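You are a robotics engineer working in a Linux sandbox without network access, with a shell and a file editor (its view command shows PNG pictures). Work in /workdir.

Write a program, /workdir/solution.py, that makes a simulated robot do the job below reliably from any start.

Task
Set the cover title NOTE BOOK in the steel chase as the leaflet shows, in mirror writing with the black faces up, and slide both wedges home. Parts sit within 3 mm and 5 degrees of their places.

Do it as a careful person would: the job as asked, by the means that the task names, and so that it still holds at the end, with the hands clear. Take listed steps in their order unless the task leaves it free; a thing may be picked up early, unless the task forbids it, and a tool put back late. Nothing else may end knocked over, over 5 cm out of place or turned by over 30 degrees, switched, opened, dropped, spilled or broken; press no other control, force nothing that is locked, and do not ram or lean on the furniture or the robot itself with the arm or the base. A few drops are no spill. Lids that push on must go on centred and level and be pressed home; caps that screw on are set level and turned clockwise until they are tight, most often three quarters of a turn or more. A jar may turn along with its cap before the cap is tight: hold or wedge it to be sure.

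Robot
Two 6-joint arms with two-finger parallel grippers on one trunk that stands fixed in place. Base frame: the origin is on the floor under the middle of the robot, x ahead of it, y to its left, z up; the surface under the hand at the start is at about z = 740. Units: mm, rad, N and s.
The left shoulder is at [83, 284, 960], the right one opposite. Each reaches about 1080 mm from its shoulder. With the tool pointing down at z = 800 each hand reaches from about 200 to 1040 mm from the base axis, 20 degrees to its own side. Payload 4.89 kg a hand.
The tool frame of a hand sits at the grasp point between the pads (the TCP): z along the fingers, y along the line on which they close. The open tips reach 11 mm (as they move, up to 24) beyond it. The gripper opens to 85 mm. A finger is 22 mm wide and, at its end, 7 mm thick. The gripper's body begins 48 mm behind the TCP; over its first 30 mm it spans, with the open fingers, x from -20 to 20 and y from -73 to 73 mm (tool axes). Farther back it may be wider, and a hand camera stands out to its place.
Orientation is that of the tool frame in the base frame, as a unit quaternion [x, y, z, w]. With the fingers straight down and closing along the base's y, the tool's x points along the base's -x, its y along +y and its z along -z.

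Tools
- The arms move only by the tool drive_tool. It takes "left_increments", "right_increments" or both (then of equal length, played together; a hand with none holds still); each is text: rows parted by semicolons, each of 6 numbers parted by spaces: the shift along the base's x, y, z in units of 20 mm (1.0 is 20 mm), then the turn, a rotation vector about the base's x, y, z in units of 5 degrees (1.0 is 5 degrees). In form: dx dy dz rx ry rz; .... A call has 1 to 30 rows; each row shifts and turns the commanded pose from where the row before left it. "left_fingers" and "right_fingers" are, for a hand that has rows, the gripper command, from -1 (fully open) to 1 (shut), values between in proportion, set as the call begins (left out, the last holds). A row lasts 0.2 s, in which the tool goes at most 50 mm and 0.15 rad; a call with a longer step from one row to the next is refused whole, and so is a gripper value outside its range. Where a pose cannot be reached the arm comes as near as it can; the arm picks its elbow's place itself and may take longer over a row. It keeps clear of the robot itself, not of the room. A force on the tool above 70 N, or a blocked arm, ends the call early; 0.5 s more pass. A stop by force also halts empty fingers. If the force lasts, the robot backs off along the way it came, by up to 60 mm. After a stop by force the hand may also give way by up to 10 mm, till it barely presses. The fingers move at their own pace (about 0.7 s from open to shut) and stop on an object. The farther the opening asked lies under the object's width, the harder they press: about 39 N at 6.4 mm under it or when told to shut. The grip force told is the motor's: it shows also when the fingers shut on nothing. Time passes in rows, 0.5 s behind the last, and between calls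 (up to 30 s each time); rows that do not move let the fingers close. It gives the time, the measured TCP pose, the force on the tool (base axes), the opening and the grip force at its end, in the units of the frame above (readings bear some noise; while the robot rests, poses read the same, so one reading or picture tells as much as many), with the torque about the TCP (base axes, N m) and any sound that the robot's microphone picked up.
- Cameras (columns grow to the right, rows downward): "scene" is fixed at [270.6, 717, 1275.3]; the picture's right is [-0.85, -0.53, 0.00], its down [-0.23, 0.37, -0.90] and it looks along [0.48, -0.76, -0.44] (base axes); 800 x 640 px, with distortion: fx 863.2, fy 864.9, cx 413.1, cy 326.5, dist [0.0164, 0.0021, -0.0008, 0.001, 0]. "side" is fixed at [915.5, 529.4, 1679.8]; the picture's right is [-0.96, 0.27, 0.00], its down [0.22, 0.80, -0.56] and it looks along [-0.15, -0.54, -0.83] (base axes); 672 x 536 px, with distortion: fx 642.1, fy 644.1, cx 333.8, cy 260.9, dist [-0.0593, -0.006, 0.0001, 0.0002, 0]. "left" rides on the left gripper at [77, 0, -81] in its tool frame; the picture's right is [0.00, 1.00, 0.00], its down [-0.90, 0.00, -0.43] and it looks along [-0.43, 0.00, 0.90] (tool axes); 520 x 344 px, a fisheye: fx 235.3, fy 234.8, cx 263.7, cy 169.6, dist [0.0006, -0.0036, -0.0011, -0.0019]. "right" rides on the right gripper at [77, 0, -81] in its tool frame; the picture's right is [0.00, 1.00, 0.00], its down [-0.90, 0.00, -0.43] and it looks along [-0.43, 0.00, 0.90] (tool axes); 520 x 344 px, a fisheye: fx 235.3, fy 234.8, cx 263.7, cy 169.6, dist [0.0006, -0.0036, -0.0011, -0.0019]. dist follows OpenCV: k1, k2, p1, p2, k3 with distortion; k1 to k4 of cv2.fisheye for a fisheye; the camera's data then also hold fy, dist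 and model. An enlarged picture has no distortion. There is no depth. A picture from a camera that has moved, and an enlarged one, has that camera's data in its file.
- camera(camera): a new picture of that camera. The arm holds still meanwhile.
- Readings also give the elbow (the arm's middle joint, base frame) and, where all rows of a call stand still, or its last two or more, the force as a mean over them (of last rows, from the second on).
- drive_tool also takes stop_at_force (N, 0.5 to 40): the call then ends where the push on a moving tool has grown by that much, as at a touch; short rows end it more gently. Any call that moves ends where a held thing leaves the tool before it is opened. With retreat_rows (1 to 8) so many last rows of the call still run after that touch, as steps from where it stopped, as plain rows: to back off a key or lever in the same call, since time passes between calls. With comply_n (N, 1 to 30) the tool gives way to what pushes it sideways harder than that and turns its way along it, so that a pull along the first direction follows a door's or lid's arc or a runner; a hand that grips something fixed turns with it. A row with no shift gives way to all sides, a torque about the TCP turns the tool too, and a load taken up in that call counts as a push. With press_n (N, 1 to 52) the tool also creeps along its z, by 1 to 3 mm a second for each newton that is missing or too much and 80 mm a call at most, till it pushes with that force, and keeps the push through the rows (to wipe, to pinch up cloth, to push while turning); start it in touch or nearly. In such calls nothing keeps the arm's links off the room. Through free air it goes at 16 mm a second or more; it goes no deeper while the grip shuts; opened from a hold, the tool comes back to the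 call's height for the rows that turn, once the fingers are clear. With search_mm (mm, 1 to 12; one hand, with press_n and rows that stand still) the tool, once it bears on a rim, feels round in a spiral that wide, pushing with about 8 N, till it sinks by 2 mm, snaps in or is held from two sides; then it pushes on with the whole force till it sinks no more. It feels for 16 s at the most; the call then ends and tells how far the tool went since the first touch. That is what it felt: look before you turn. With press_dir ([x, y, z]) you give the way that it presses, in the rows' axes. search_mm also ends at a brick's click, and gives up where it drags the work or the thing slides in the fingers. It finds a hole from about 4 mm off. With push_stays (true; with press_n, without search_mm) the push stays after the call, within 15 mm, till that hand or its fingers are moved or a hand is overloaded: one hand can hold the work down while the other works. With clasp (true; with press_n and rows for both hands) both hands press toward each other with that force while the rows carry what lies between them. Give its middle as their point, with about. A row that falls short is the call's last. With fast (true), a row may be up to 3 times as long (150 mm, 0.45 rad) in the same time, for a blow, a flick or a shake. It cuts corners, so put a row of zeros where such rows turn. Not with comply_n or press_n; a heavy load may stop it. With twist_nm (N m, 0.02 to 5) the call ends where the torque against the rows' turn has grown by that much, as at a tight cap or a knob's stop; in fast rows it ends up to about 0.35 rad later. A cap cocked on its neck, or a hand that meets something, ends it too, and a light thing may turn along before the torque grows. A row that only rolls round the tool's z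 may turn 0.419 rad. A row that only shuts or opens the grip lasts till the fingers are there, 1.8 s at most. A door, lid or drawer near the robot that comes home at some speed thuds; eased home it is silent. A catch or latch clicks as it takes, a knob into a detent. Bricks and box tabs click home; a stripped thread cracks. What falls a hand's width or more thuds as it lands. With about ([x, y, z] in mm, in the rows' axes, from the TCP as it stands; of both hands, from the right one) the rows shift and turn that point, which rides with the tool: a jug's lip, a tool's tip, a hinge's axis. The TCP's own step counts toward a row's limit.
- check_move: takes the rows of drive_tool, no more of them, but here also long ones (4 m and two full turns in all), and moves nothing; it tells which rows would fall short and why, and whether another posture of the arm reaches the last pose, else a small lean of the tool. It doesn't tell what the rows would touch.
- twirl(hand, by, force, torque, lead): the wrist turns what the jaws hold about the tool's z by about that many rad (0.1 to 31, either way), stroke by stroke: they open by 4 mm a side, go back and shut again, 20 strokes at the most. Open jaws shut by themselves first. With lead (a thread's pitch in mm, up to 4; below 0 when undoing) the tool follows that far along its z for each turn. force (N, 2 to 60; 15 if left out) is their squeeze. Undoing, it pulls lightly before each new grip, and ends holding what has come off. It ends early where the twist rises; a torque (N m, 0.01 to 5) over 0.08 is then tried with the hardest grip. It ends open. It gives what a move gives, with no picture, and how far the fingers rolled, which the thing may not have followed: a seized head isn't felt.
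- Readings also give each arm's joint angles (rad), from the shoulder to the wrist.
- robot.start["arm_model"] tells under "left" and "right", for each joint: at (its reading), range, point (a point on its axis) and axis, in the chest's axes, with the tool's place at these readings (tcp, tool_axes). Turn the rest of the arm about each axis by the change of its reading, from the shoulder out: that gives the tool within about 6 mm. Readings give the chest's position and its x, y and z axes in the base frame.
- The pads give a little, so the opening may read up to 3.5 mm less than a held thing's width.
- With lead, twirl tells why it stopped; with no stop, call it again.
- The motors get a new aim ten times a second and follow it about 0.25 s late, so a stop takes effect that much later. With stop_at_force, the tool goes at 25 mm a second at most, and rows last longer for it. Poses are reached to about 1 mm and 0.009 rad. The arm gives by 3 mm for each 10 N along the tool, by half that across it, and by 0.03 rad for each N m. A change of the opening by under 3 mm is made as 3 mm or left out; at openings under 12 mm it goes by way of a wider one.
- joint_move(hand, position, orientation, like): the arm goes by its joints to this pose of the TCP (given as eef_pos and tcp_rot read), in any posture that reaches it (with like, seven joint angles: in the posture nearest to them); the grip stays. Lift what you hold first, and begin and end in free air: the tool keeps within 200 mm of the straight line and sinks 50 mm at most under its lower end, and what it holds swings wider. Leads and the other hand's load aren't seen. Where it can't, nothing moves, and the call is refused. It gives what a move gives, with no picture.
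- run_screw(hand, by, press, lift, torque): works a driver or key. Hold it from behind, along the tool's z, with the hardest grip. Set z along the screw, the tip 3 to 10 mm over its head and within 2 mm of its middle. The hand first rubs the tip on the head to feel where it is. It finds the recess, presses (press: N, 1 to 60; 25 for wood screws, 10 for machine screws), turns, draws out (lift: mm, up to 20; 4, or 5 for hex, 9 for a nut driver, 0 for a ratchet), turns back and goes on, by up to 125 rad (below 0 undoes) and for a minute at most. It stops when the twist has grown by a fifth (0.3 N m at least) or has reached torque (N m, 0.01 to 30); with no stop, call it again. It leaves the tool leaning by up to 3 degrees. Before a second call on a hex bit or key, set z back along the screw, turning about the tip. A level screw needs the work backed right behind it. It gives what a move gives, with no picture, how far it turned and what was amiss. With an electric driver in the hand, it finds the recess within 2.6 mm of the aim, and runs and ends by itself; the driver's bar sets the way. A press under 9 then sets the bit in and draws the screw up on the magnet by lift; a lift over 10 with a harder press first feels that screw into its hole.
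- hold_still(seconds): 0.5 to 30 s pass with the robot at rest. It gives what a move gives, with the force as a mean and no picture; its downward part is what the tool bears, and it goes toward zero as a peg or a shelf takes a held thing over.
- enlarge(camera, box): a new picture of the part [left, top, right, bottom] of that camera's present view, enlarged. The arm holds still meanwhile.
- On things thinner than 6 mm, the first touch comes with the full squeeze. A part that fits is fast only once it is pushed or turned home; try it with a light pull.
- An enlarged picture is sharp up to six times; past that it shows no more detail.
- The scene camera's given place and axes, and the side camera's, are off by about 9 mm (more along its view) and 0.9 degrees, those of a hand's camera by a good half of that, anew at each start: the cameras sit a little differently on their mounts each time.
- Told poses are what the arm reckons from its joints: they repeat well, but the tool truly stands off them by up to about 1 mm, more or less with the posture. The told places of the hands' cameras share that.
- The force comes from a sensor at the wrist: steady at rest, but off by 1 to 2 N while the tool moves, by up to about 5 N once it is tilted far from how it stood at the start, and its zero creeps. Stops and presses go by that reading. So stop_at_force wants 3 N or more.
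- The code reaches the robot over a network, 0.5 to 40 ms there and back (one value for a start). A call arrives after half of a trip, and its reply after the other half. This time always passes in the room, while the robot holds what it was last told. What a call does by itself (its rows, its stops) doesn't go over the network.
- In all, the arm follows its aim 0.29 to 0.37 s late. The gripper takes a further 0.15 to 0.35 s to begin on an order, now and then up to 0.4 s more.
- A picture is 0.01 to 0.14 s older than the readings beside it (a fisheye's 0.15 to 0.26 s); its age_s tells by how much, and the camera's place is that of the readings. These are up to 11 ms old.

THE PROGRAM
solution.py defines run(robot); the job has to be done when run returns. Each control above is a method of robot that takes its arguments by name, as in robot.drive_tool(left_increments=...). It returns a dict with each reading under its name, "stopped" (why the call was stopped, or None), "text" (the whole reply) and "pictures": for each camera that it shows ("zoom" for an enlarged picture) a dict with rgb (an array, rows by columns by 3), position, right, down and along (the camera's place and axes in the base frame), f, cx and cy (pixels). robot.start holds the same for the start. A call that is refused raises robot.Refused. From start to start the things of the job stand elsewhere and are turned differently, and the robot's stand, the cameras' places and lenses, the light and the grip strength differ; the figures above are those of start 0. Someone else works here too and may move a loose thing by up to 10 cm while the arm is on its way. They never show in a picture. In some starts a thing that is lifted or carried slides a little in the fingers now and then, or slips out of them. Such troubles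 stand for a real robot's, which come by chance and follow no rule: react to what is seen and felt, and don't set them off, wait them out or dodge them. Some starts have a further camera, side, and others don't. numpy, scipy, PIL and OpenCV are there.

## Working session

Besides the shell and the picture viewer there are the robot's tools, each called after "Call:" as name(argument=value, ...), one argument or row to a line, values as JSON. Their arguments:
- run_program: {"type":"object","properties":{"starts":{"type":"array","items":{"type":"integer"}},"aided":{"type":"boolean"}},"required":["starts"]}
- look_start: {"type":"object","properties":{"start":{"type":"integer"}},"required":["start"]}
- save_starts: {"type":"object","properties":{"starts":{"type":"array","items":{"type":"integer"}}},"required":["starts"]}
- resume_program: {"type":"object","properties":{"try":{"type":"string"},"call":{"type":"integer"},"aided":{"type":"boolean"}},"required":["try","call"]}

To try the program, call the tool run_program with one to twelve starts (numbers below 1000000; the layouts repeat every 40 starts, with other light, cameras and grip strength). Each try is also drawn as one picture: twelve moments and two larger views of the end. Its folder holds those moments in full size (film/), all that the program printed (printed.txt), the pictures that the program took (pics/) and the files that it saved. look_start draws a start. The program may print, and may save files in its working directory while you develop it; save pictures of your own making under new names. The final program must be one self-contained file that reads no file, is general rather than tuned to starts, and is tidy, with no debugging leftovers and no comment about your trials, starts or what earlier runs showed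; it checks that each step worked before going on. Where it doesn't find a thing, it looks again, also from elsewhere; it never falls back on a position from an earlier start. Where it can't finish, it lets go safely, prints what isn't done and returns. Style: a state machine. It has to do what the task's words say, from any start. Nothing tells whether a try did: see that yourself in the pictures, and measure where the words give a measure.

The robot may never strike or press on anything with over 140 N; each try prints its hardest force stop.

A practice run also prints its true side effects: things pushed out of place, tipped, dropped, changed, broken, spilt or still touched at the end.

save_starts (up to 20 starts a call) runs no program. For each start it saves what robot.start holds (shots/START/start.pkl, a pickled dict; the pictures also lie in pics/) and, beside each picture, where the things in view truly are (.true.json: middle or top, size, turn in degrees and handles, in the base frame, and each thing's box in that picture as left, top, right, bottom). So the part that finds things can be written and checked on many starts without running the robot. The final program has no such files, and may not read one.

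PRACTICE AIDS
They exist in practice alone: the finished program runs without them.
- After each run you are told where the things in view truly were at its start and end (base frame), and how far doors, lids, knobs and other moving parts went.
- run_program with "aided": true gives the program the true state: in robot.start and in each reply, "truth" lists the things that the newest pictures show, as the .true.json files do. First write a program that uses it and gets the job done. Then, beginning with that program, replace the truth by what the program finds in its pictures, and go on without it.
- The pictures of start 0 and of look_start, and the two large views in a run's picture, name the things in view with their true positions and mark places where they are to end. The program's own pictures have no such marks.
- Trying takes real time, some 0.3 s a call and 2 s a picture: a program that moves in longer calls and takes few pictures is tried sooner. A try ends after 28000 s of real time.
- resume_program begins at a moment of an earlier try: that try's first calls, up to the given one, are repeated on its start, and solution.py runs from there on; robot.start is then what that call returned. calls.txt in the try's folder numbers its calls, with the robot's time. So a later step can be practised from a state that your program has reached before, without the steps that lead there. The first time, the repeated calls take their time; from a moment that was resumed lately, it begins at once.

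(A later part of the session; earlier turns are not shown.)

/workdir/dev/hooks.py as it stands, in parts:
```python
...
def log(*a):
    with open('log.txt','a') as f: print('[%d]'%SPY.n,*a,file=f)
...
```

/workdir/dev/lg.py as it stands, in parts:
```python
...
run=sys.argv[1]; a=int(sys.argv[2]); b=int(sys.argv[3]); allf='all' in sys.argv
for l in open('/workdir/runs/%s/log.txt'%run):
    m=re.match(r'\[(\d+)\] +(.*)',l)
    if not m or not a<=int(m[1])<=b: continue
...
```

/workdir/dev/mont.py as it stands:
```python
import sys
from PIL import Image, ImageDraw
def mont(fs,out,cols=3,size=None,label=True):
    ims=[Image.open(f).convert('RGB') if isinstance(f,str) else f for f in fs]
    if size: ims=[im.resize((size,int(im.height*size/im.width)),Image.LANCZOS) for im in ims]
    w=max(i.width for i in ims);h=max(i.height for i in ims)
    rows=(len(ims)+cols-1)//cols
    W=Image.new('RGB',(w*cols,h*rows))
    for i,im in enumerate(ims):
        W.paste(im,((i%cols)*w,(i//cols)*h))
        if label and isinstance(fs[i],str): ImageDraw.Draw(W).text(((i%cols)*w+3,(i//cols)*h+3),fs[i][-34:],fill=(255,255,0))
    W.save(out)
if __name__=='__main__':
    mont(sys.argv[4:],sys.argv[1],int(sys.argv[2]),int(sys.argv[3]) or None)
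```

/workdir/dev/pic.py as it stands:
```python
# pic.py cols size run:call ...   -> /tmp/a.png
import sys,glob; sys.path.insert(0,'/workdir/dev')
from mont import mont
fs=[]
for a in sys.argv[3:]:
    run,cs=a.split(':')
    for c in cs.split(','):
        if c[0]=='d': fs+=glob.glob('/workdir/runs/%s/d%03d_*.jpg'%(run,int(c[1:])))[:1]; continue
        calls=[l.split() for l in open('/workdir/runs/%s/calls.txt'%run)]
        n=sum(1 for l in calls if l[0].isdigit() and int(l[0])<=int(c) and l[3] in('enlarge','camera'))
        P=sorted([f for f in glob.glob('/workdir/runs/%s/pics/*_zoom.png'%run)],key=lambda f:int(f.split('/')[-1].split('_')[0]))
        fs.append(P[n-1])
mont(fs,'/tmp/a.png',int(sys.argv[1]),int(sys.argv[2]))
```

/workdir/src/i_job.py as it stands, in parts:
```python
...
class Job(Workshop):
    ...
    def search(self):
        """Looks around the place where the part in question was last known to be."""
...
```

Call:
run_program(
  starts=[535,577,618,660,702,743,784,830],
  aided=true,
)

```text
start 535: the program ran to its end; ended at 1960 s after 873 calls; force stops 0; side effects: none; picture: runs/018_start535/film.png
truly, at the start (base frame, mm): steel chase middle [681.0, -170.0, 761.0], turned -90.0 degrees; long beech bar middle [831.0, -410.0, 761.0], turned -90.0 degrees; short beech block middle [606.0, -362.0, 761.0], turned 56.0 degrees; lead spacer middle [633.0, -7.0, 761.0], turned -106.0 degrees; brass letter e middle [817.0, 90.0, 764.0], turned 134.0 degrees; brass letter t middle [861.0, 63.0, 764.0], turned 49.0 degrees; brass letter o middle [815.0, 203.0, 764.0], turned -68.0 degrees; brass letter n middle [601.0, 193.0, 764.0], turned 174.0 degrees; lead spacer middle [750.0, 209.0, 761.0], turned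 -86.0 degrees; brass letter k middle [817.0, -236.0, 764.0], turned 113.0 degrees; brass letter o middle [699.0, 208.0, 764.0], turned -85.0 degrees; brass letter o middle [563.0, -270.0, 764.0], turned -80.0 degrees; brass letter b middle [714.0, 17.0, 764.0], turned -55.0 degrees; brass line rule middle [880.0, -493.0, 764.0], turned 112.0 degrees; short tapered stick middle [524.0, -156.0, 755.0], turned -112.0 degrees; long tapered stick middle [753.0, -435.0, 761.0], turned 81.0 degrees
truly, at the end (base frame, mm): steel chase middle [681.0, -170.0, 761.0], turned -90.0 degrees; long beech bar middle [736.0, -151.0, 768.0], turned 90.0 degrees; short beech block middle [697.0, -100.0, 768.0], turned 90.0 degrees; lead spacer middle [713.0, -123.0, 768.0], turned 90.0 degrees; brass letter e middle [713.0, -141.0, 771.0], turned -90.0 degrees; brass letter t middle [713.0, -160.0, 771.0], turned -90.0 degrees; brass letter o middle [815.0, 203.0, 764.0], turned -68.0 degrees; brass letter n middle [713.0, -205.0, 771.0], turned -90.0 degrees; lead spacer middle [471.0, -109.0, 753.0], turned -107.0 degrees; brass letter k middle [817.0, -236.0, 764.0], turned 113.0 degrees; brass letter o middle [699.0, 208.0, 764.0], turned -85.0 degrees; brass letter o middle [713.0, -181.0, 771.0], turned -90.0 degrees; brass letter b middle [714.0, 17.0, 764.0], turned -55.0 degrees; brass line rule middle [697.0, -166.0, 771.0], turned 90.0 degrees; short tapered stick middle [516.0, -164.0, 744.0], turned -33.0 degrees; long tapered stick middle [753.0, -435.0, 761.0], turned 81.0 degrees
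Not done: spacer, K, O, O, B, short stick, long stick, wedge, wedge

start 577: the program ran to its end; ended at 1410 s after 685 calls; force stops 0; side effects: none; picture: runs/018_start577/film.png
truly, at the start (base frame, mm): steel chase middle [681.0, -120.0, 761.0], turned -90.0 degrees; long beech bar middle [878.0, -409.0, 761.0], turned 176.0 degrees; short beech block middle [546.0, -210.0, 756.0], turned -164.0 degrees; lead spacer middle [663.0, 129.0, 761.0], turned 21.0 degrees; brass letter e middle [810.0, 135.0, 764.0], turned 149.0 degrees; brass letter t middle [743.0, 126.0, 764.0], turned -59.0 degrees; brass letter o middle [865.0, 141.0, 764.0], turned 173.0 degrees; brass letter n middle [563.0, 3.0, 764.0], turned 68.0 degrees; lead spacer middle [692.0, 61.0, 761.0], turned 150.0 degrees; brass letter k middle [848.0, -207.0, 764.0], turned 167.0 degrees; brass letter o middle [690.0, 218.0, 764.0], turned 178.0 degrees; brass letter o middle [566.0, -74.0, 764.0], turned -11.0 degrees; brass letter b middle [816.0, 253.0, 764.0], turned 160.0 degrees; brass line rule middle [831.0, -461.0, 764.0], turned 178.0 degrees; short tapered stick middle [542.0, -352.0, 757.0], turned -68.0 degrees; long tapered stick middle [674.0, -397.0, 761.0], turned 149.0 degrees
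truly, at the end (base frame, mm): steel chase middle [681.0, -120.0, 761.0], turned -90.0 degrees; long beech bar middle [736.0, -102.0, 768.0], turned 90.0 degrees; short beech block middle [697.0, -50.0, 768.0], turned 90.0 degrees; lead spacer middle [713.0, -73.0, 768.0], turned 90.0 degrees; brass letter e middle [713.0, -91.0, 771.0], turned -90.0 degrees; brass letter t middle [713.0, -110.0, 771.0], turned -90.0 degrees; brass letter o middle [865.0, 141.0, 764.0], turned 173.0 degrees; brass letter n middle [713.0, -155.0, 771.0], turned 90.0 degrees; lead spacer middle [692.0, -51.0, 786.0], turned -61.0 degrees; brass letter k middle [848.0, -207.0, 764.0], turned 167.0 degrees; brass letter o middle [690.0, 218.0, 764.0], turned 178.0 degrees; brass letter o middle [713.0, -131.0, 771.0], turned 90.0 degrees; brass letter b middle [816.0, 253.0, 764.0], turned 160.0 degrees; brass line rule middle [697.0, -115.0, 771.0], turned 90.0 degrees; short tapered stick middle [542.0, -352.0, 757.0], turned -68.0 degrees; long tapered stick middle [674.0, -397.0, 761.0], turned 149.0 degrees
Not done: spacer, K, O, O, B, short stick, long stick, wedge, wedge

start 618: the program ran to its end; ended at 2779 s after 1097 calls; force stops 0; side effects: none; picture: runs/018_start618/film.png
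truly, at the start (base frame, mm): steel chase middle [631.0, -170.0, 761.0], turned -90.0 degrees; long beech bar middle [818.0, -499.0, 761.0], turned 138.0 degrees; short beech block middle [477.0, -149.0, 749.0], turned -84.0 degrees; lead spacer middle [493.0, 148.0, 749.0], turned -142.0 degrees; brass letter e middle [638.0, 156.0, 764.0], turned 48.0 degrees; brass letter t middle [714.0, 65.0, 764.0], turned 73.0 degrees; brass letter o middle [727.0, 166.0, 764.0], turned 128.0 degrees; brass letter n middle [587.0, -2.0, 764.0], turned -97.0 degrees; lead spacer middle [828.0, 103.0, 761.0], turned 29.0 degrees; brass letter k middle [815.0, -58.0, 764.0], turned 2.0 degrees; brass letter o middle [643.0, -33.0, 764.0], turned -102.0 degrees; brass letter o middle [482.0, -107.0, 753.0], turned 117.0 degrees; brass letter b middle [821.0, 159.0, 764.0], turned -178.0 degrees; brass line rule middle [695.0, -426.0, 764.0], turned -40.0 degrees; short tapered stick middle [490.0, -430.0, 756.0], turned -41.0 degrees; long tapered stick middle [661.0, -525.0, 761.0], turned -26.0 degrees
truly, at the end (base frame, mm): steel chase middle [631.0, -170.0, 761.0], turned -90.0 degrees; long beech bar middle [686.0, -151.0, 768.0], turned -90.0 degrees; short beech block middle [647.0, -100.0, 768.0], turned 90.0 degrees; lead spacer middle [600.0, 105.0, 761.0], turned 90.0 degrees; brass letter e middle [663.0, -141.0, 771.0], turned -90.0 degrees; brass letter t middle [663.0, -120.0, 791.0], turned -118.0 degrees; brass letter o middle [727.0, 166.0, 764.0], turned 128.0 degrees; brass letter n middle [587.0, -2.0, 764.0], turned -97.0 degrees; lead spacer middle [663.0, -123.0, 768.0], turned -90.0 degrees; brass letter k middle [815.0, -58.0, 764.0], turned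 2.0 degrees; brass letter o middle [643.0, -33.0, 764.0], turned -102.0 degrees; brass letter o middle [482.0, -107.0, 753.0], turned 117.0 degrees; brass letter b middle [821.0, 159.0, 764.0], turned -178.0 degrees; brass line rule middle [695.0, -426.0, 764.0], turned -40.0 degrees; short tapered stick middle [490.0, -430.0, 756.0], turned -40.0 degrees; long tapered stick middle [661.0, -525.0, 761.0], turned -26.0 degrees
Not done: spacer, T, O, N, rule, spacer, K, O, O, B, short stick, long stick, wedge, wedge

start 660: the program ran to its end; ended at 1284 s after 602 calls; force stops 0; side effects: none; picture: runs/018_start660/film.png
truly, at the start (base frame, mm): steel chase middle [681.0, -270.0, 761.0], turned -90.0 degrees; long beech bar middle [776.0, -618.0, 761.0], turned 12.0 degrees; short beech block middle [542.0, -347.0, 756.0], turned -124.0 degrees; lead spacer middle [614.0, 110.0, 761.0], turned 99.0 degrees; brass letter e middle [667.0, 124.0, 764.0], turned 166.0 degrees; brass letter t middle [742.0, -4.0, 764.0], turned -1.0 degrees; brass letter o middle [777.0, 39.0, 764.0], turned -33.0 degrees; brass letter n middle [531.0, 23.0, 753.0], turned -114.0 degrees; lead spacer middle [688.0, -69.0, 761.0], turned -74.0 degrees; brass letter k middle [733.0, -85.0, 764.0], turned -83.0 degrees; brass letter o middle [824.0, 28.0, 764.0], turned 20.0 degrees; brass letter o middle [637.0, -63.0, 764.0], turned -139.0 degrees; brass letter b middle [735.0, 100.0, 764.0], turned 52.0 degrees; brass line rule middle [820.0, -549.0, 764.0], turned 37.0 degrees; short tapered stick middle [575.0, -506.0, 761.0], turned 101.0 degrees; long tapered stick middle [711.0, -510.0, 761.0], turned -90.0 degrees
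truly, at the end (base frame, mm): steel chase middle [681.0, -270.0, 761.0], turned -90.0 degrees; long beech bar middle [736.0, -252.0, 768.0], turned -90.0 degrees; short beech block middle [697.0, -200.0, 768.0], turned 90.0 degrees; lead spacer middle [680.0, -223.0, 768.0], turned 90.0 degrees; brass letter e middle [713.0, -241.0, 771.0], turned -90.0 degrees; brass letter t middle [713.0, -260.0, 771.0], turned -90.0 degrees; brass letter o middle [680.0, -266.0, 771.0], turned 90.0 degrees; brass letter n middle [713.0, -305.0, 771.0], turned -90.0 degrees; lead spacer middle [713.0, -223.0, 768.0], turned 90.0 degrees; brass letter k middle [680.0, -244.0, 771.0], turned -90.0 degrees; brass letter o middle [680.0, -288.0, 771.0], turned 90.0 degrees; brass letter o middle [713.0, -281.0, 771.0], turned -90.0 degrees; brass letter b middle [680.0, -309.0, 771.0], turned -90.0 degrees; brass line rule middle [697.0, -266.0, 771.0], turned -90.0 degrees; short tapered stick middle [707.0, -329.0, 768.0], turned -90.0 degrees; long tapered stick middle [647.0, -251.0, 768.0], turned -90.0 degrees
The forme is set and locked.

start 702: the program ran to its end; ended at 3670 s after 1317 calls; force stops 0; side effects: none; picture: runs/018_start702/film.png
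truly, at the start (base frame, mm): steel chase middle [731.0, -120.0, 761.0], turned -90.0 degrees; long beech bar middle [942.0, -430.0, 759.0], turned -139.0 degrees; short beech block middle [599.0, -306.0, 758.0], turned 80.0 degrees; lead spacer middle [624.0, -53.0, 761.0], turned 160.0 degrees; brass letter e middle [956.0, 169.0, 753.0], turned -115.0 degrees; brass letter t middle [806.0, 218.0, 764.0], turned 80.0 degrees; brass letter o middle [865.0, 134.0, 764.0], turned 52.0 degrees; brass letter n middle [612.0, 192.0, 764.0], turned 132.0 degrees; lead spacer middle [754.0, 59.0, 761.0], turned -128.0 degrees; brass letter k middle [808.0, 70.0, 764.0], turned 95.0 degrees; brass letter o middle [854.0, 216.0, 764.0], turned -17.0 degrees; brass letter o middle [674.0, 227.0, 764.0], turned -63.0 degrees; brass letter b middle [810.0, 152.0, 764.0], turned 107.0 degrees; brass line rule middle [830.0, -390.0, 764.0], turned 108.0 degrees; short tapered stick middle [672.0, -436.0, 761.0], turned -4.0 degrees; long tapered stick middle [760.0, -360.0, 761.0], turned -90.0 degrees
truly, at the end (base frame, mm): steel chase middle [731.0, -120.0, 761.0], turned -90.0 degrees; long beech bar middle [786.0, -101.0, 768.0], turned 90.0 degrees; short beech block middle [747.0, -50.0, 768.0], turned 90.0 degrees; lead spacer middle [763.0, -73.0, 768.0], turned -90.0 degrees; brass letter e middle [763.0, -91.0, 771.0], turned -90.0 degrees; brass letter t middle [763.0, -110.0, 771.0], turned -90.0 degrees; brass letter o middle [763.0, -131.0, 771.0], turned 90.0 degrees; brass letter n middle [763.0, -155.0, 771.0], turned 90.0 degrees; lead spacer middle [730.0, -73.0, 768.0], turned 90.0 degrees; brass letter k middle [730.0, -94.0, 771.0], turned -90.0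 degrees; brass letter o middle [730.0, -116.0, 771.0], turned 90.0 degrees; brass letter o middle [730.0, -138.0, 771.0], turned -90.0 degrees; brass letter b middle [730.0, -159.0, 771.0], turned -90.0 degrees; brass line rule middle [747.0, -115.0, 771.0], turned -90.0 degrees; short tapered stick middle [757.0, -180.0, 768.0], turned -90.0 degrees; long tapered stick middle [697.0, -101.0, 768.0], turned -90.0 degrees
Not done: T, O, rule, wedge

start 743: the program ran to its end; ended at 3486 s after 1403 calls; force stops 0; side effects: none; picture: runs/018_start743/film.png
truly, at the start (base frame, mm): steel chase middle [681.0, -70.0, 761.0], turned -90.0 degrees; long beech bar middle [833.0, -377.0, 761.0], turned 87.0 degrees; short beech block middle [525.0, -231.0, 749.0], turned 110.0 degrees; lead spacer middle [529.0, 166.0, 749.0], turned 98.0 degrees; brass letter e middle [748.0, 235.0, 764.0], turned -133.0 degrees; brass letter t middle [722.0, 315.0, 764.0], turned -1.0 degrees; brass letter o middle [690.0, 63.0, 764.0], turned -132.0 degrees; brass letter n middle [582.0, 187.0, 764.0], turned 71.0 degrees; lead spacer middle [767.0, 289.0, 761.0], turned 103.0 degrees; brass letter k middle [794.0, 81.0, 764.0], turned 163.0 degrees; brass letter o middle [870.0, 242.0, 764.0], turned -134.0 degrees; brass letter o middle [587.0, 110.0, 764.0], turned 80.0 degrees; brass letter b middle [907.0, 203.0, 753.0], turned -77.0 degrees; brass line rule middle [767.0, -294.0, 764.0], turned 92.0 degrees; short tapered stick middle [590.0, -370.0, 761.0], turned 120.0 degrees; long tapered stick middle [710.0, -310.0, 761.0], turned -90.0 degrees
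truly, at the end (base frame, mm): steel chase middle [681.0, -70.0, 761.0], turned -90.0 degrees; long beech bar middle [736.0, -52.0, 768.0], turned 90.0 degrees; short beech block middle [697.0, 0.0, 768.0], turned -90.0 degrees; lead spacer middle [680.0, -23.0, 768.0], turned -90.0 degrees; brass letter e middle [714.0, -41.0, 771.0], turned -90.0 degrees; brass letter t middle [714.0, -60.0, 771.0], turned -90.0 degrees; brass letter o middle [714.0, -81.0, 771.0], turned 90.0 degrees; brass letter n middle [714.0, -105.0, 771.0], turned 90.0 degrees; lead spacer middle [714.0, -23.0, 768.0], turned -90.0 degrees; brass letter k middle [680.0, -44.0, 771.0], turned -90.0 degrees; brass letter o middle [680.0, -89.0, 771.0], turned -90.0 degrees; brass letter o middle [680.0, -66.0, 771.0], turned 90.0 degrees; brass letter b middle [680.0, -109.0, 771.0], turned -90.0 degrees; brass line rule middle [697.0, -66.0, 771.0], turned -90.0 degrees; short tapered stick middle [707.0, -130.0, 768.0], turned -91.0 degrees; long tapered stick middle [647.0, -51.0, 768.0], turned -90.0 degrees
Not done: O, rule, O, wedge

start 784: the program ran to its end; ended at 1976 s after 908 calls; force stops 0; side effects: none; picture: runs/018_start784/film.png
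truly, at the start (base frame, mm): steel chase middle [631.0, -270.0, 761.0], turned -90.0 degrees; long beech bar middle [790.0, -594.0, 761.0], turned 121.0 degrees; short beech block middle [595.0, -596.0, 761.0], turned 89.0 degrees; lead spacer middle [491.0, 27.0, 749.0], turned -44.0 degrees; brass letter e middle [685.0, 26.0, 764.0], turned 17.0 degrees; brass letter t middle [741.0, 48.0, 764.0], turned 68.0 degrees; brass letter o middle [677.0, 85.0, 764.0], turned 43.0 degrees; brass letter n middle [479.0, -138.0, 753.0], turned -159.0 degrees; lead spacer middle [759.0, 88.0, 761.0], turned -114.0 degrees; brass letter k middle [755.0, -269.0, 764.0], turned -91.0 degrees; brass letter o middle [706.0, -23.0, 764.0], turned 63.0 degrees; brass letter o middle [494.0, -64.0, 756.0], turned -114.0 degrees; brass letter b middle [802.0, 49.0, 764.0], turned 52.0 degrees; brass line rule middle [721.0, -510.0, 764.0], turned -90.0 degrees; short tapered stick middle [496.0, -487.0, 749.0], turned 176.0 degrees; long tapered stick middle [661.0, -510.0, 761.0], turned -90.0 degrees
truly, at the end (base frame, mm): steel chase middle [631.0, -270.0, 761.0], turned -90.0 degrees; long beech bar middle [686.0, -252.0, 768.0], turned 90.0 degrees; short beech block middle [647.0, -200.0, 768.0], turned 90.0 degrees; lead spacer middle [663.0, -223.0, 768.0], turned -90.0 degrees; brass letter e middle [663.0, -241.0, 771.0], turned -90.0 degrees; brass letter t middle [663.0, -260.0, 771.0], turned -90.0 degrees; brass letter o middle [630.0, -288.0, 771.0], turned -90.0 degrees; brass letter n middle [663.0, -305.0, 771.0], turned -90.0 degrees; lead spacer middle [630.0, -223.0, 768.0], turned -90.0 degrees; brass letter k middle [630.0, -244.0, 771.0], turned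 -90.0 degrees; brass letter o middle [630.0, -266.0, 771.0], turned -90.0 degrees; brass letter o middle [663.0, -281.0, 771.0], turned 90.0 degrees; brass letter b middle [630.0, -309.0, 771.0], turned -90.0 degrees; brass line rule middle [647.0, -266.0, 771.0], turned -90.0 degrees; short tapered stick middle [657.0, -329.0, 768.0], turned -90.0 degrees; long tapered stick middle [597.0, -251.0, 768.0], turned -90.0 degrees
The forme is set and locked.

start 830: the program ran to its end; ended at 1576 s after 737 calls; force stops 0; side effects: none; picture: runs/018_start830/film.png
truly, at the start (base frame, mm): steel chase middle [681.0, -120.0, 761.0], turned -90.0 degrees; long beech bar middle [866.0, -378.0, 761.0], turned -89.0 degrees; short beech block middle [592.0, -278.0, 761.0], turned 38.0 degrees; lead spacer middle [562.0, -94.0, 761.0], turned -42.0 degrees; brass letter e middle [692.0, 116.0, 764.0], turned 129.0 degrees; brass letter t middle [717.0, 39.0, 764.0], turned -153.0 degrees; brass letter o middle [796.0, 195.0, 764.0], turned 44.0 degrees; brass letter n middle [571.0, 15.0, 764.0], turned 179.0 degrees; lead spacer middle [766.0, 249.0, 761.0], turned 38.0 degrees; brass letter k middle [839.0, 15.0, 764.0], turned 8.0 degrees; brass letter o middle [671.0, 275.0, 764.0], turned -21.0 degrees; brass letter o middle [610.0, 228.0, 764.0], turned -33.0 degrees; brass letter b middle [688.0, 196.0, 764.0], turned -92.0 degrees; brass line rule middle [768.0, -410.0, 764.0], turned 86.0 degrees; short tapered stick middle [637.0, -448.0, 761.0], turned -7.0 degrees; long tapered stick middle [710.0, -360.0, 761.0], turned -90.0 degrees
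truly, at the end (base frame, mm): steel chase middle [681.0, -120.0, 761.0], turned -90.0 degrees; long beech bar middle [736.0, -101.0, 768.0], turned -90.0 degrees; short beech block middle [697.0, -50.0, 768.0], turned -90.0 degrees; lead spacer middle [714.0, -73.0, 768.0], turned 90.0 degrees; brass letter e middle [714.0, -91.0, 771.0], turned -90.0 degrees; brass letter t middle [714.0, -110.0, 771.0], turned -90.0 degrees; brass letter o middle [714.0, -131.0, 771.0], turned -90.0 degrees; brass letter n middle [714.0, -155.0, 771.0], turned -90.0 degrees; lead spacer middle [680.0, -73.0, 768.0], turned 90.0 degrees; brass letter k middle [680.0, -94.0, 771.0], turned -90.0 degrees; brass letter o middle [680.0, -138.0, 771.0], turned 90.0 degrees; brass letter o middle [680.0, -116.0, 771.0], turned -90.0 degrees; brass letter b middle [680.0, -159.0, 771.0], turned -90.0 degrees; brass line rule middle [697.0, -116.0, 771.0], turned -90.0 degrees; short tapered stick middle [707.0, -179.0, 768.0], turned -90.0 degrees; long tapered stick middle [647.0, -101.0, 768.0], turned -90.0 degrees
The forme is set and locked.
```

```bash
cd /workdir; for r in runs/018_start*; do echo "$r: $(grep -E 'INJECTED' $r/log.txt | sed 's/ *INJECTED//' | tr '\n' ' ')"; done; python3 - <<'EOF'
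import re
for run in ('535','577'):
    L=[re.sub(r' +',' ',l.strip()) for l in open('/workdir/runs/018_start%s/log.txt'%run)]
    i=[k for k,l in enumerate(L) if 'INJECTED' in l][-1]
    print('==',run)
    for l in [l for l in L[i:] if not re.search(r'feel|trial|picked|\] hand',l)][:34]: print(l[:135])
EOF
```

```text
runs/018_start535: [428] T [496] O [573] rule 
runs/018_start577: [117] spacer [182] E [292] T [368] N 
runs/018_start618: [158] E 
runs/018_start660: [236] N 
runs/018_start702: [272] E [366] O [583] K 
runs/018_start743: [385] N [452] rule [600] O [1005] short stick 
runs/018_start784: [161] E [234] T [452] K [491] O [633] B [708] short stick 
runs/018_start830: [107] spacer [173] T [229] O [306] rule [510] O [551] B 
== 535
[573] INJECTED rule
[573] TROUBLE in carry : the part slipped out of the fingers
[578] stock +[('br', 694, -241, 2710)]
[578] SEARCH
[578] CHOOSE 7 rule [ 694.5 -241.1 765.4] e 5
[582] rec 2 r rule r0.72 [ 691.4 -236.1 775. ] yaw 105 face 4 tilt 82 low 760.4 | T rule d[ 0.9 -0.5 3.2] yaw-0.1 tilt 88
[584] rec 3 r rule r0.76 [ 691.6 -235.8 773.7] yaw -75 face 2 tilt 91 low 760.4 | T rule d[ 1.1 -0.2 1.7] yaw-0.1 tilt 88
[584] plan right face 5 merit 1.55 w 24.0 open 32 lean 20 tip [ 0. -3.4 1.5]
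[592] rested [ 659.8 -359.6 803.9]
[592] CHOOSE 7 rule [ 659.8 -359.6 803.9] e 6
[596] rec 2 r rule r0.67 [ 661.1 -359.9 803.9] yaw -175 face 5 tilt 90 low 753.4 | T rule d[ 1. -0.4 1.9] yaw+13.0 tilt 90
[598] rec 3 r rule r0.68 [ 661.2 -359.9 803.9] yaw -1 face 5 tilt 90 low 753.4 | T rule d[ 1.1 -0.4 1.9] yaw+7.2 tilt 90
[600] rec 4 r rule r0.65 [ 661.1 -360.1 803.9] yaw -141 face 3 tilt 90 low 753.4 | T rule d[ 1. -0.6 1.9] yaw+47.0 tilt 90
[600] plan right face 1 merit 2.17 w 8.0 open 22 lean 60 tip [5. 0. 1.5]
[608] rested [ 660.3 -359.7 763.9]
[608] CHOOSE 7 rule [ 660.3 -359.7 763.9] e 7
[612] rec 2 r rule r1.00 [ 660.7 -359.5 763.9] yaw -180 face 1 tilt 0 low 753.4 | T rule d[-0.3 -0.5 1.4] yaw+0.3 tilt 0
[612] plan right face None merit 2.69 w 8.0 open 22 lean 0 tip [ 0. 0. -5.4]
[629] push rule v 1
[631] at rule r0.95 [-0.2 0.5] 0.0deg | T rule d[ 0.7 -0.4 1.4] yaw+0.1 tilt 0
[631] CHOOSE 8 spacer [464.9 15.8 750.9] e 1
[635] rec 2 r spacer r1.06 [464.9 16.4 750.9] yaw 180 face 0 tilt 180 low 741.4 | T spacer d[0.9 0.4 1.9] yaw-0.2 tilt 0
[635] plan right face None merit 2.61 w 17.0 open 31 lean 0 tip [0. 7.1 5.8]
[641] TROUBLE in carry : row 1 steps farther than a row can; nothing moved
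[646] stock +[('le', 471, -109, 322)]
[646] SEARCH
[646] CHOOSE 8 spacer [ 471.9 -109.6 765.4] e 4
[650] rec 2 r spacer r0.95 [ 471.7 -109.3 753.9] yaw 73 face 4 tilt 90 low 741.4 | T spacer d[ 0.7 -0.3 0.9] yaw-0.1 tilt 90
[650] plan right face 1 merit 1.97 w 17.0 open 31 lean 60 tip [ 0. -2.4 0. ]
[653] TROUBLE in pick : the fingers met something on the way to the part
[658] SEARCH
[658] CHOOSE 8 spacer [ 471.7 -109.3 753.9] e 7
[662] rec 2 r spacer r0.98 [ 471.9 -109.4 753.9] yaw 73 face 2 tilt 90 low 741.4 | T spacer d[ 0.9 -0.4 0.9] yaw+0.2 tilt 90
[662] stock +[('wa', 488, -143, 239)]
== 577
[368] INJECTED N
[368] TROUBLE in carry : the part slipped out of the fingers
[373] stock +[('br', 674, -161, 324), ('br', 684, -151, 283)]
[373] SEARCH
[373] CHOOSE 6 N [ 684.1 -151.4 764.9] e 4
[377] rec 2 r N r0.77 [ 677.8 -157.3 770.4] yaw 120 face 1 tilt 0 low 759.9 | T n d[-0.2 -0.3 0.9] yaw+0.2 tilt 0
[377] stock +[('le', 683, -119, 427), ('le', 704, -164, 1003), ('le', 703, -199, 111)] -[('br', 674, -161, 324)]
[377] plan right face 1 merit 1.80 w 26.0 open 40 lean 0 tip [ 0. 0. 10.6]
[382] TROUBLE in pick : the fingers did not close on the part
[387] SEARCH
[387] CHOOSE 6 N [ 704.1 -164.7 764.9] e 7
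[393] SEARCH
[393] CHOOSE 6 N [ 677.8 -157.3 770.4] e 8
[397] rec 2 r N r0.87 [ 678. -156.9 770.4] yaw 121 face 1 tilt 0 low 759.9 | T n d[0. 0.1 0.9] yaw+0.7 tilt 0
[397] stock +[('le', 722, -161, 679)]
[397] plan right face 1 merit 2.61 w 26.0 open 40 lean 0 tip [ 0. 4.7 -3.1]
[401] STOP stopped in row 5 (right hand): the held thing left the tool; the commanded pose is now the measured one
[401] TROUBLE in pick : the part slipped out of the fingers
[406] stock +[('br', 670, -158, 735)]
[406] SEARCH
[406] CHOOSE 6 N [ 670.2 -158. 764.9] e 11
[410] rec 2 r N r0.79 [ 668.3 -158.2 770.4] yaw -37 face 1 tilt 0 low 759.9 | T n d[-0.7 -0.2 0.9] yaw+0.5 tilt 0
[410] stock +[('le', 698, -168, 1081), ('le', 672, -197, 138), ('le', 681, -86, 115)]
[410] plan right face 1 merit 2.06 w 25.0 open 33 lean 0 tip [ 0. 0. -3.1]
[418] rested [ 750. -314.9 763.4]
[418] CHOOSE 6 N [ 683.1 -119.9 764.9] e 12
[424] SEARCH
[424] CHOOSE 6 N [ 672.3 -197.6 764.9] e 13
[430] SEARCH
[430] CHOOSE 6 N [ 703.5 -199.4 764.9] e 14
[436] SEARCH
[436] CHOOSE 6 N [ 698.7 -168.8 764.9] e 15
[446] rec 2 r spacer r0.35 [ 713.8 -154.4 744. ] yaw -83 face 0 tilt 143 low 728.4 | T o d[ 0.8 -23.4 -27. ] yaw+6.8 tilt 0
[450] SEARCH
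```

```bash
cd /workdir; cat > dev/lg2.py <<'EOF'
import sys,re
# lg2.py run from to [maxlines] : compact log
run=sys.argv[1]; a=int(sys.argv[2]); b=int(sys.argv[3]); n=int(sys.argv[4]) if len(sys.argv)>4 else 60; out=[]
for l in open('/workdir/runs/%s/log.txt'%run):
    m=re.match(r'\[(\d+)\] +(.*)',l)
    if not m or not a<=int(m[1])<=b: continue
    t=re.sub(r' +',' ',m[2].strip())
    if t.startswith(('feel','hand','picked','(trial','SEARCH','STOP stopped in row')): continue
    t=re.sub(r'(\d)\.\d*(?=[ \]])',r'\1',t) if t.startswith(('CHOOSE','rested','plan')) else t
    t=t.replace('TROUBLE in','!').replace('the ','').replace("'",'').replace(',','')
    out.append(m[1]+' '+t[:115])
print('\n'.join(out[:n]))
EOF
python3 dev/lg2.py 018_start535 662 760 30; sed -n '636,642p' runs/018_start535/calls.txt | cut -c1-260; echo; python3 dev/lg2.py 018_start577 480 700 44
```

```text
662 rec 2 r spacer r0.98 [ 471.9 -109.4 753.9] yaw 73 face 2 tilt 90 low 741.4 | T spacer d[ 0.9 -0.4 0.9] yaw+0.2 tilt
662 stock +[(wa 488 -143 239)]
662 plan right face 0 merit 1 w 17 open 31 lean 60 tip [ 0 2 -1]
666 ! pick : fingers met something on way to part
671 CHOOSE 8 spacer [ 471 -109 753] e 10
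675 rec 2 r spacer r0.94 [ 472. -109.3 753.9] yaw 73 face 4 tilt 90 low 741.4 | T spacer d[ 1. -0.3 0.9] yaw+0.2 tilt 9
675 plan right face 1 merit 1 w 17 open 31 lean 60 tip [ 0 -2 0 ]
678 ! pick : fingers met something on way to part
683 CHOOSE 8 spacer [ 472 -109 753] e 13
687 rec 2 r spacer r0.96 [ 471.9 -109.5 753.9] yaw 73 face 2 tilt 90 low 741.4 | T spacer d[ 0.9 -0.5 0.9] yaw+0.4 tilt
687 plan right face 0 merit 1 w 17 open 31 lean 60 tip [ 0 2 -1]
691 ! pick : fingers met something on way to part
696 CHOOSE 8 spacer [ 471 -109 753] e 16
700 rec 2 r spacer r0.95 [ 471.8 -108.9 753.9] yaw 73 face 4 tilt 90 low 741.4 | T spacer d[0.8 0.1 0.9] yaw+0.1 tilt 9
700 plan right face 1 merit 1 w 17 open 31 lean 60 tip [ 0 -2 0 ]
703 ! pick : fingers met something on way to part
708 CHOOSE 8 spacer None e 19
726 stock +[(or 808 44 1056) (or 837 -88 1093) (br 700 207 702) (br 714 16 543) (br 815 -240 676) (br 813 202 717) (br 
726 SURVEY [ 561. -591. 883. 251.] level 753.4 11
728 CHOOSE 8 spacer [ 471 -108 753] e 32
732 rec 2 r spacer r0.93 [ 471.7 -109.1 753.9] yaw -107 face 2 tilt 90 low 741.4 | T spacer d[ 0.7 -0.1 0.9] yaw+0.3 ti
732 plan right face 1 merit 1 w 17 open 31 lean 60 tip [0 2 0 ]
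735 ! pick : fingers met something on way to part
740 CHOOSE 8 spacer [ 471 -109 753] e 35
744 rec 2 r spacer r0.92 [ 471.7 -109.6 753.9] yaw -107 face 2 tilt 90 low 741.4 | T spacer d[ 0.7 -0.6 0.9] yaw+0.5 ti
744 stock +[(be 505 -133 98)]
744 plan right face 1 merit 1 w 17 open 31 lean 60 tip [0 2 0 ]
748 ! pick : fingers met something on way to part
753 stock -[(be 505 -133 98)]
753 CHOOSE 8 spacer [ 471 -109 753] e 38
636 1374.0 s drive_tool
637 1375.8 s drive_tool
638 1378.2 s drive_tool
639 1379.3 s drive_tool
640 1380.8 s drive_tool
641 1380.8 s enlarge
642 1386.0 s drive_tool

491 push N v 1
493 at block r0.78 [-0.1 0.1] 0.0deg | T block d[-0.6 0.1 0.9] yaw+0.4 tilt 0
493 at N r0.94 [0.3 0.7] 0.0deg | T n d[-0. 0. 0.9] yaw+0.4 tilt 0
493 CHOOSE 7 rule [ 847 -207 764] e 1
497 rec 2 r K r0.91 [ 847.3 -207. 763.4] yaw 167 face 1 tilt 0 low 752.9 | T k d[-0.7 -0. 0.9] yaw+0.4 tilt 0
497 CHOOSE 7 rule [ 832 -461 764] e 2
501 rec 2 r rule r0.85 [ 830.5 -461.4 763.4] yaw -2 face 1 tilt 0 low 752.9 | T rule d[-0.5 -0.4 0.9] yaw+0.4 tilt 0
501 plan right face None merit 2 w 8 open 22 lean 0 tip [ 0 0 -5]
507 ! carry : row 1 steps farther than a row can; nothing moved
512 stock +[(br 716 -266 2343)]
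512 CHOOSE 7 rule [ 716 -266 764] e 5
516 rec 2 r rule r0.85 [ 717.3 -267.2 756.9] yaw 137 face 4 tilt 90 low 752.9 | T rule d[-0.7 -0.3 0.9] yaw+0.6 tilt 90
516 plan right face 3 merit 0 w 24 open 38 lean 30 tip [ 5 -3 1]
524 rested [435 -60 791]
524 CHOOSE 7 rule [435 -60 791] e 6
528 rec 2 r rule r0.67 [434.1 -60.3 791.4] yaw -152 face 3 tilt 90 low 740.9 | T rule d[0.1 0.2 1.4] yaw-62.4 tilt 90
530 rec 3 r rule r0.68 [434.1 -60. 791.4] yaw 154 face 3 tilt 90 low 740.9 | T rule d[0. 0.5 1.4] yaw+63.5 tilt 90
532 rec 4 r rule r0.68 [434.2 -60.2 791.4] yaw -81 face 3 tilt 90 low 740.9 | T rule d[0.1 0.3 1.4] yaw+9.1 tilt 90
532 plan right face 1 merit 2 w 8 open 22 lean 60 tip [5 0 1]
541 rested [434 -59 751]
541 CHOOSE 7 rule [434 -59 751] e 7
545 rec 2 r rule r1.00 [432.9 -59.7 751.4] yaw 0 face 1 tilt 0 low 740.9 | T rule d[-0.1 -0.7 0.9] yaw+0.1 tilt 0
545 plan right face None merit 2 w 8 open 22 lean 0 tip [ 0 0 -5]
562 push rule v 1
564 at block r0.77 [-0.1 0.1] 0.0deg | T block d[-0.5 0. 0.9] yaw+0.5 tilt 0
564 at rule r0.97 [-0.2 0.7] 0.0deg | T rule d[-0.6 -0.5 0.9] yaw+0.5 tilt 0
564 CHOOSE 8 spacer None e 1
582 stock +[(or 797 -151 887) (or 815 1 1045) (br 691 217 760) (br 813 253 665) (br 847 -207 995) (br 861 140 904) (wa 
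582 SURVEY [ 559. -541. 881. 299.] level 752.9 8
584 at block r0.78 [-0.1 0.1] 0.0deg | T block d[-0.9 0.3 0.9] yaw+0.4 tilt 0
584 CHOOSE 8 spacer None e 14
602 stock +[(or 814 1 1040) (or 796 -151 924) (br 690 217 681) (br 813 251 643) (br 846 -207 1015) (br 863 141 890) (wa
602 SURVEY [ 559. -541. 881. 299.] level 752.9 8
604 at block r0.78 [0.1 0.1] 0.0deg | T block d[-0.4 0.9 0.9] yaw+0.4 tilt 0
604 CHOOSE 8 spacer None e 27
622 stock +[(or 815 1 914) (or 796 -151 788) (br 689 217 670) (br 813 252 534) (br 847 -207 922) (br 862 142 840) (wa 5
622 SURVEY [ 559. -541. 881. 299.] level 752.9 8
624 at block r0.78 [-0.2 0.1] 0.0deg | T block d[-0.8 0.8 0.9] yaw+0.4 tilt 0
624 CHOOSE 8 spacer None e 40
642 stock +[(or 797 -150 874) (or 815 1 1053) (br 690 216 761) (br 812 251 651) (br 847 -206 1002) (br 862 140 894) (wa
642 SURVEY [ 559. -541. 881. 299.] level 752.9 8
644 at block r0.77 [-0.2 0. ] 0.0deg | T block d[-0.6 0.7 0.9] yaw+0.4 tilt 0
644 CHOOSE 8 spacer None e 53
662 stock +[(or 815 2 1019) (or 796 -152 926) (br 690 217 682) (br 813 251 632) (br 846 -207 1017) (br 863 141 881) (wa
```

```bash
cd /workdir; python3 dev/lg2.py 018_start618 158 420 50; echo; grep -c "" runs/018_start702/log.txt; grep -nE "TROUBLE|NOT at|ADOPT|DRAG|CHOOSE 1[3-6]" runs/018_start702/log.txt | sed 's/  */ /g' | cut -d: -f2- | cut -c1-80 | head -30
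```

```text
158 INJECTED E
158 ! carry : part slipped out of fingers
163 stock +[(br 649 -109 694) (br 627 -98 276) (le 634 -125 138)]
163 CHOOSE 3 E [ 649 -109 764] e 7
167 rec 2 r B r0.65 [ 648.8 -118.5 789.1] yaw -78 face 2 tilt 97 low 771.9 | T e d[ 5.4 -2.9 -0.1] yaw-2.8 tilt 3
169 rec 3 r T r0.63 [ 652.2 -117.1 773.4] yaw 128 face 4 tilt 119 low 752.9 | T spacer d[-11.5 5.8 4.7] yaw+38.4 tilt 0
171 rec 4 r E r0.51 [ 642.2 -114.2 786.9] yaw -178 face 5 tilt 90 low 777.9 | T e d[-0.2 3.2 -2.1] yaw+76.7 tilt 3
173 rec 5 r T r0.59 [ 644.8 -120.1 785.3] yaw -38 face 2 tilt 120 low 766.8 | T e d[ 2.1 -5.2 -4.4] yaw+36.6 tilt 3
173 stock +[(br 606 -120 90) (le 588 -111 945)] -[(br 627 -98 276) (le 634 -125 138)]
173 CHOOSE 3 E [ 588 -111 764] e 8
179 stock -[(br 606 -120 90)]
179 CHOOSE 3 E [ 644 -120 785] e 9
183 rec 2 r E r0.69 [630.9 -95.8 773.9] yaw -104 face 5 tilt 109 low 759.9 | T block d[-16.1 2.8 5.4] yaw-14.1 tilt 0
185 rec 3 r E r0.67 [ 642. -114.8 789.6] yaw -75 face 1 tilt 4 low 777.9 | T e d[-0.1 1.1 2.1] yaw+0.2 tilt 3
187 rec 4 r T r0.61 [631.8 -95.5 777.1] yaw -82 face 5 tilt 120 low 759.9 | T block d[-14.6 3.3 8.3] yaw+7.6 tilt 0
187 stock +[(or 645 -114 108) (br 630 -126 843) (br 657 -98 1193)]
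187 CHOOSE 3 E [ 630 -126 764] e 10
191 rec 2 r T r0.64 [ 646.1 -114.5 794.7] yaw -80 face 2 tilt 94 low 777.9 | T e d[2.7 1.2 5.6] yaw-5.0 tilt 3
193 rec 3 r T r0.63 [ 654.1 -117.3 771.9] yaw 128 face 4 tilt 119 low 752.9 | T spacer d[-9.9 5.8 3.2] yaw+38.2 tilt 0
195 rec 4 r T r0.63 [ 654.5 -119. 772. ] yaw 120 face 4 tilt 122 low 752.9 | T spacer d[-9.5 4.3 3.2] yaw+30.3 tilt 0
195 stock +[(br 616 -125 531) (br 673 -96 441)] -[(or 645 -114 108) (br 657 -98 1193)]
195 CHOOSE 3 E [ 616 -125 764] e 11
201 stock +[(br 646 -103 280)] -[(T 631 -95 525) (br 673 -96 441)]
201 CHOOSE 3 E [ 646 -103 764] e 12
211 rec 2 r T r0.63 [ 636.6 -108.6 786.1] yaw 6 face 5 tilt 64 low 771.9 | T e d[-6.8 7. -2.2] yaw+80.8 tilt 3
211 stock +[(le 621 -123 123) (le 652 -148 826)]
211 CHOOSE 3 E [ 652 -148 764] e 13
225 stock +[(br 660 -106 105)] -[(T 654 -118 420)]
225 CHOOSE 3 E [ 660 -107 764] e 14
233 rec 2 r O r0.64 [ 643.4 -107.9 796. ] yaw 124 face 5 tilt 62 low 777.9 | T e d[1.2 6.8 7.7] yaw+18.9 tilt 3
233 stock +[(le 635 -127 288)]
233 CHOOSE 3 E [ 636 -108 786] e 15
239 stock +[(br 648 -113 607)] -[(T 636 -108 525) (O 643 -107 525)]
239 CHOOSE 3 E [ 648 -113 764] e 16
243 rec 2 r E r0.68 [ 642.3 -115.8 788.4] yaw -76 face 1 tilt 0 low 777.9 | T e d[0.3 0.2 0.9] yaw-0.8 tilt 3
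245 rec 3 r B r0.63 [ 640.1 -104.9 750.3] yaw 179 face 3 tilt 90 low 740.9 | T block d[ -6.4 -6.3 -17.7] yaw+89.2 tilt 
247 rec 4 r E r0.64 [ 639.5 -106.5 795.4] yaw -156 face 4 tilt 101 low 777.9 | T e d[-2. 8.1 6.1] yaw-80.5 tilt 3
247 stock +[(or 641 -106 110) (le 603 -113 1445)]
247 plan right face 1 merit 1 w 18 open 32 lean 61 tip [ 0 -7 3]
253 ! pick : fingers did not close on part
258 stock +[(br 649 -118 119)] -[(or 641 -106 110)]
258 CHOOSE 3 E [ 639 -106 795] e 19
262 rec 2 r T r0.62 [ 642.4 -119.3 777.5] yaw -162 face 4 tilt 105 low 759.9 | T e d[ -0. -3.6 -11.9] yaw+81.3 tilt 3
264 rec 3 r T r0.62 [ 648.2 -116.3 770.4] yaw -2 face 2 tilt 107 low 752.9 | T spacer d[-14.8 6.3 2. ] yaw+88.2 tilt 0
266 rec 4 r E r0.62 [ 637.9 -107.9 796.4] yaw -139 face 4 tilt 111 low 777.9 | T e d[-4.3 7.9 6.9] yaw-75.9 tilt 3
266 stock +[(br 637 -112 481) (br 651 -129 107)] -[(le 621 -123 123) (br 649 -118 119)]
266 CHOOSE 3 E [ 637 -112 764] e 20
272 stock -[(br 651 -129 107)]
272 CHOOSE 3 E [ 637 -107 796] e 21
276 rec 2 r T r0.63 [ 642.1 -120.7 776.4] yaw 21 face 2 tilt 101 low 759.9 | T e d[ -0.4 -5.1 -12.9] yaw+84.5 tilt 3

786
[64] TROUBLE in carry : the part slipped out of the fingers
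[77] TROUBLE in pick : the part slipped out of the fingers
[139] TROUBLE in carry : the part slipped out of the fingers
[153] TROUBLE in pick : the fingers did not close on the part
[226] TROUBLE in pick : the part slipped out of the fingers
[272] TROUBLE in carry : the part slipped out of the fingers
[366] TROUBLE in carry : the part slipped out of the fingers
[446] TROUBLE in carry : row 1 steps farther than a row can; nothing moved
[526] TROUBLE in carry : row 1 steps farther than a row can; nothing moved
[583] TROUBLE in carry : the part slipped out of the fingers
[660] TROUBLE in carry : row 1 steps farther than a row can; nothing moved
[741] CHOOSE 13 short stick [ 766.2 -352.5 765.3] e 1
[745] CHOOSE 13 short stick [ 670.7 -431. 765.3] e 2
[776] CHOOSE 14 long stick [ 760.5 -360. 762.3] e 1
[799] CHOOSE 15 wedge [847.1 -48.9 765.3] e 1
[809] TROUBLE in carry : row 1 steps farther than a row can; nothing moved
[814] CHOOSE 15 wedge [ 758.8 -111.2 765.3] e 4
[828] CHOOSE 15 wedge [ 736.9 -110.7 765.3] e 5
[842] CHOOSE 15 wedge [ 759.9 -112.9 765.3] e 6
[856] CHOOSE 15 wedge [ 758.3 -118.1 765.3] e 7
[870] CHOOSE 15 wedge [ 737.1 -110.1 765.3] e 8
[884] CHOOSE 15 wedge [906.6 -45.8 765.3] e 9
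[897] CHOOSE 15 wedge [ 765.1 -315.6 763.3] e 10
[917] NOT at T r0.50 [-0.4 0.6] 0.0deg | T t d[0.4 1.1 1.3] yaw+0.3 tilt 0
[917] NOT at O r0.67 [-0. 0.4] 0.0deg | T o d[0.6 0.8 1.3] yaw+0.3 tilt 0
[917] NOT at rule r0.70 [-0.4 0.5] 0.0deg | T rule d[-0.1 0.5 1.3] yaw+0.3 tilt 
[919] NOT at T r0.68 [-0.4 0.6] 0.0deg | T t d[0.5 1.1 1.3] yaw+0.2 tilt 0
[919] NOT at O r0.56 [-0. 0.4] 0.0deg | T o d[0.7 0.8 1.3] yaw+0.2 tilt 0
[919] NOT at rule r0.51 [-0.4 0.5] 0.0deg | T rule d[0.1 0.5 1.3] yaw+0.2 tilt 0
[969] DRAG [ 773.9 -124.2 779.4] 1
```

```bash
cd /workdir; python3 dev/lg2.py 018_start702 805 830 12; python3 dev/lg2.py 018_start702 915 1000 26; echo;  grep -nE "TROUBLE|NOT at|ADOPT|DRAG|CHOOSE 1[3-6]" runs/018_start743/log.txt | sed 's/  */ /g' | cut -d: -f2- | cut -c1-70 | sed -n '8,26p'; python3 dev/pic.py 4 340 018_start702:812,818,820,822 018_start618:161,165,167,185
```

```text
809 ! carry : row 1 steps farther than a row can; nothing moved
814 stock +[(or 758 -111 1144)]
814 CHOOSE 15 wedge [ 758 -111 765] e 4
818 rec 2 r wedge r0.53 [ 768.3 -113.6 740.5] yaw -111 face 5 tilt 114 low 720.4
820 rec 3 r wedge r0.49 [ 750.9 -117.2 794.3] yaw -78 face 0 tilt 180 low 784.3
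822 rec 4 r wedge r0.49 [ 750.6 -116. 794.3] yaw -78 face 0 tilt 180 low 784.3
824 rec 5 r wedge r0.49 [ 750.5 -117.2 794.3] yaw -78 face 0 tilt 180 low 784.3
828 stock +[(or 758 -118 1065) (or 736 -110 1293)]
828 CHOOSE 15 wedge [ 736 -110 765] e 5
915 push wedge u 0
917 NOT at T r0.50 [-0.4 0.6] 0.0deg | T t d[0.4 1.1 1.3] yaw+0.3 tilt 0
917 NOT at O r0.67 [-0. 0.4] 0.0deg | T o d[0.6 0.8 1.3] yaw+0.3 tilt 0
917 NOT at rule r0.70 [-0.4 0.5] 0.0deg | T rule d[-0.1 0.5 1.3] yaw+0.3 tilt 0
917 at wedge r1.00 [42.2 -2.9] 0.0deg
919 NOT at T r0.68 [-0.4 0.6] 0.0deg | T t d[0.5 1.1 1.3] yaw+0.2 tilt 0
919 NOT at O r0.56 [-0. 0.4] 0.0deg | T o d[0.7 0.8 1.3] yaw+0.2 tilt 0
919 NOT at rule r0.51 [-0.4 0.5] 0.0deg | T rule d[0.1 0.5 1.3] yaw+0.2 tilt 0
919 CHOOSE 4 T [ 763 -108 770] e 11
923 rec 2 r T r0.64 [756.1 -97.4 801. ] yaw 87 face 2 tilt 78 low 784.3 | T e d[-5.5 -6.4 30.3] yaw-3.3 tilt 0
925 rec 3 r T r0.64 [765.7 -98.8 789.9] yaw 20 face 2 tilt 114 low 772.3 | T e d[ 3.1 -9.1 18.3] yaw-69.8 tilt 0
933 stock -[(or 759 -112 1135)]
933 CHOOSE 4 T [ 763 -108 770] e 12
937 rec 2 r T r0.64 [773.3 -98.9 788.1] yaw -33 face 2 tilt 99 low 772.3 | T e d[ 9.5 -9.2 16.8] yaw+57.0 tilt 0
939 rec 3 r E r0.57 [ 775. -102. 790.7] yaw -28 face 2 tilt 106 low 772.3 | T t d[11.2 6.8 19.3] yaw+62.4 tilt 0
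941 rec 4 r rule r0.56 [ 771.7 -111.6 812.2] yaw -54 face 5 tilt 113 low 760.3 | T t d[ 9.4 -2.7 40.6] yaw+35.8 tilt 0
941 CHOOSE 4 T [ 747 -114 770] e 13
947 stock +[(or 759 -117 1098) (br 749 -69 141) (br 741 -65 133)] -[(rule 747 -114 808)]
947 CHOOSE 4 T [749 -69 765] e 14
951 rec 2 r B r0.51 [749.4 -64.7 755.8] yaw -70 face 3 tilt 107 low 741.3 | T block d[ 1.4 -13.7 -12.7] yaw+20.1 tilt 0
953 rec 3 r B r0.51 [738.1 -79.6 771.1] yaw 93 face 4 tilt 102 low 753.3 | T spacer d[ 6.7 -6.5 2.8] yaw+3.2 tilt 180
955 rec 4 r E r0.50 [746.6 -80.9 790.6] yaw 114 face 2 tilt 111 low 772.3 | T e d[-15. 10.5 19. ] yaw+23.7 tilt 0
957 rec 5 r N r0.50 [745.4 -68.1 759.6] yaw -31 face 5 tilt 95 low 741.3 | T block d[ -0.7 -16.9 -8.6] yaw+59.4 tilt 0
961 stock +[(br 749 -69 143) (br 746 -86 241)] -[(br 741 -65 133)]
961 CHOOSE 4 T [ 763 -130 770] e 15
965 rec 2 r B r0.67 [ 763.8 -138.1 772.1] yaw 100 face 4 tilt 107 low 753.3 | T o d[-0.6 -7.1 0.6] yaw+10.3 tilt 0

[600] TROUBLE in carry : the part slipped out of the fingers
[679] TROUBLE in carry : the part slipped out of the fingers
[711] TROUBLE in carry : row 1 steps farther than a row can; nothing m
[739] CHOOSE 13 short stick [ 715.7 -303.9 765. ] e 1
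[743] CHOOSE 13 short stick [ 586.4 -375.2 765. ] e 2
[755] CHOOSE 13 short stick [435.4 -60.5 750. ] e 3
[767] CHOOSE 13 short stick [434.9 -60.2 750. ] e 4
[779] CHOOSE 13 short stick [435.1 -58.4 750. ] e 5
[791] CHOOSE 13 short stick [436. -60.1 750. ] e 6
[803] CHOOSE 13 short stick [435.2 -60.6 750. ] e 7
[815] CHOOSE 13 short stick [434.2 -59.3 750. ] e 8
[827] CHOOSE 13 short stick [434.9 -60.1 750. ] e 9
[839] CHOOSE 13 short stick [433.8 -59.6 750. ] e 10
[851] CHOOSE 13 short stick [434.8 -59.4 750. ] e 11
[863] CHOOSE 13 short stick [435.3 -60.1 750. ] e 12
[875] CHOOSE 13 short stick [434.9 -60.3 750. ] e 13
[887] CHOOSE 13 short stick [435.1 -59.3 750. ] e 14
[899] CHOOSE 13 short stick [434.3 -60.4 750. ] e 15
[908] TROUBLE in carry : the part slipped out of the fingers
```

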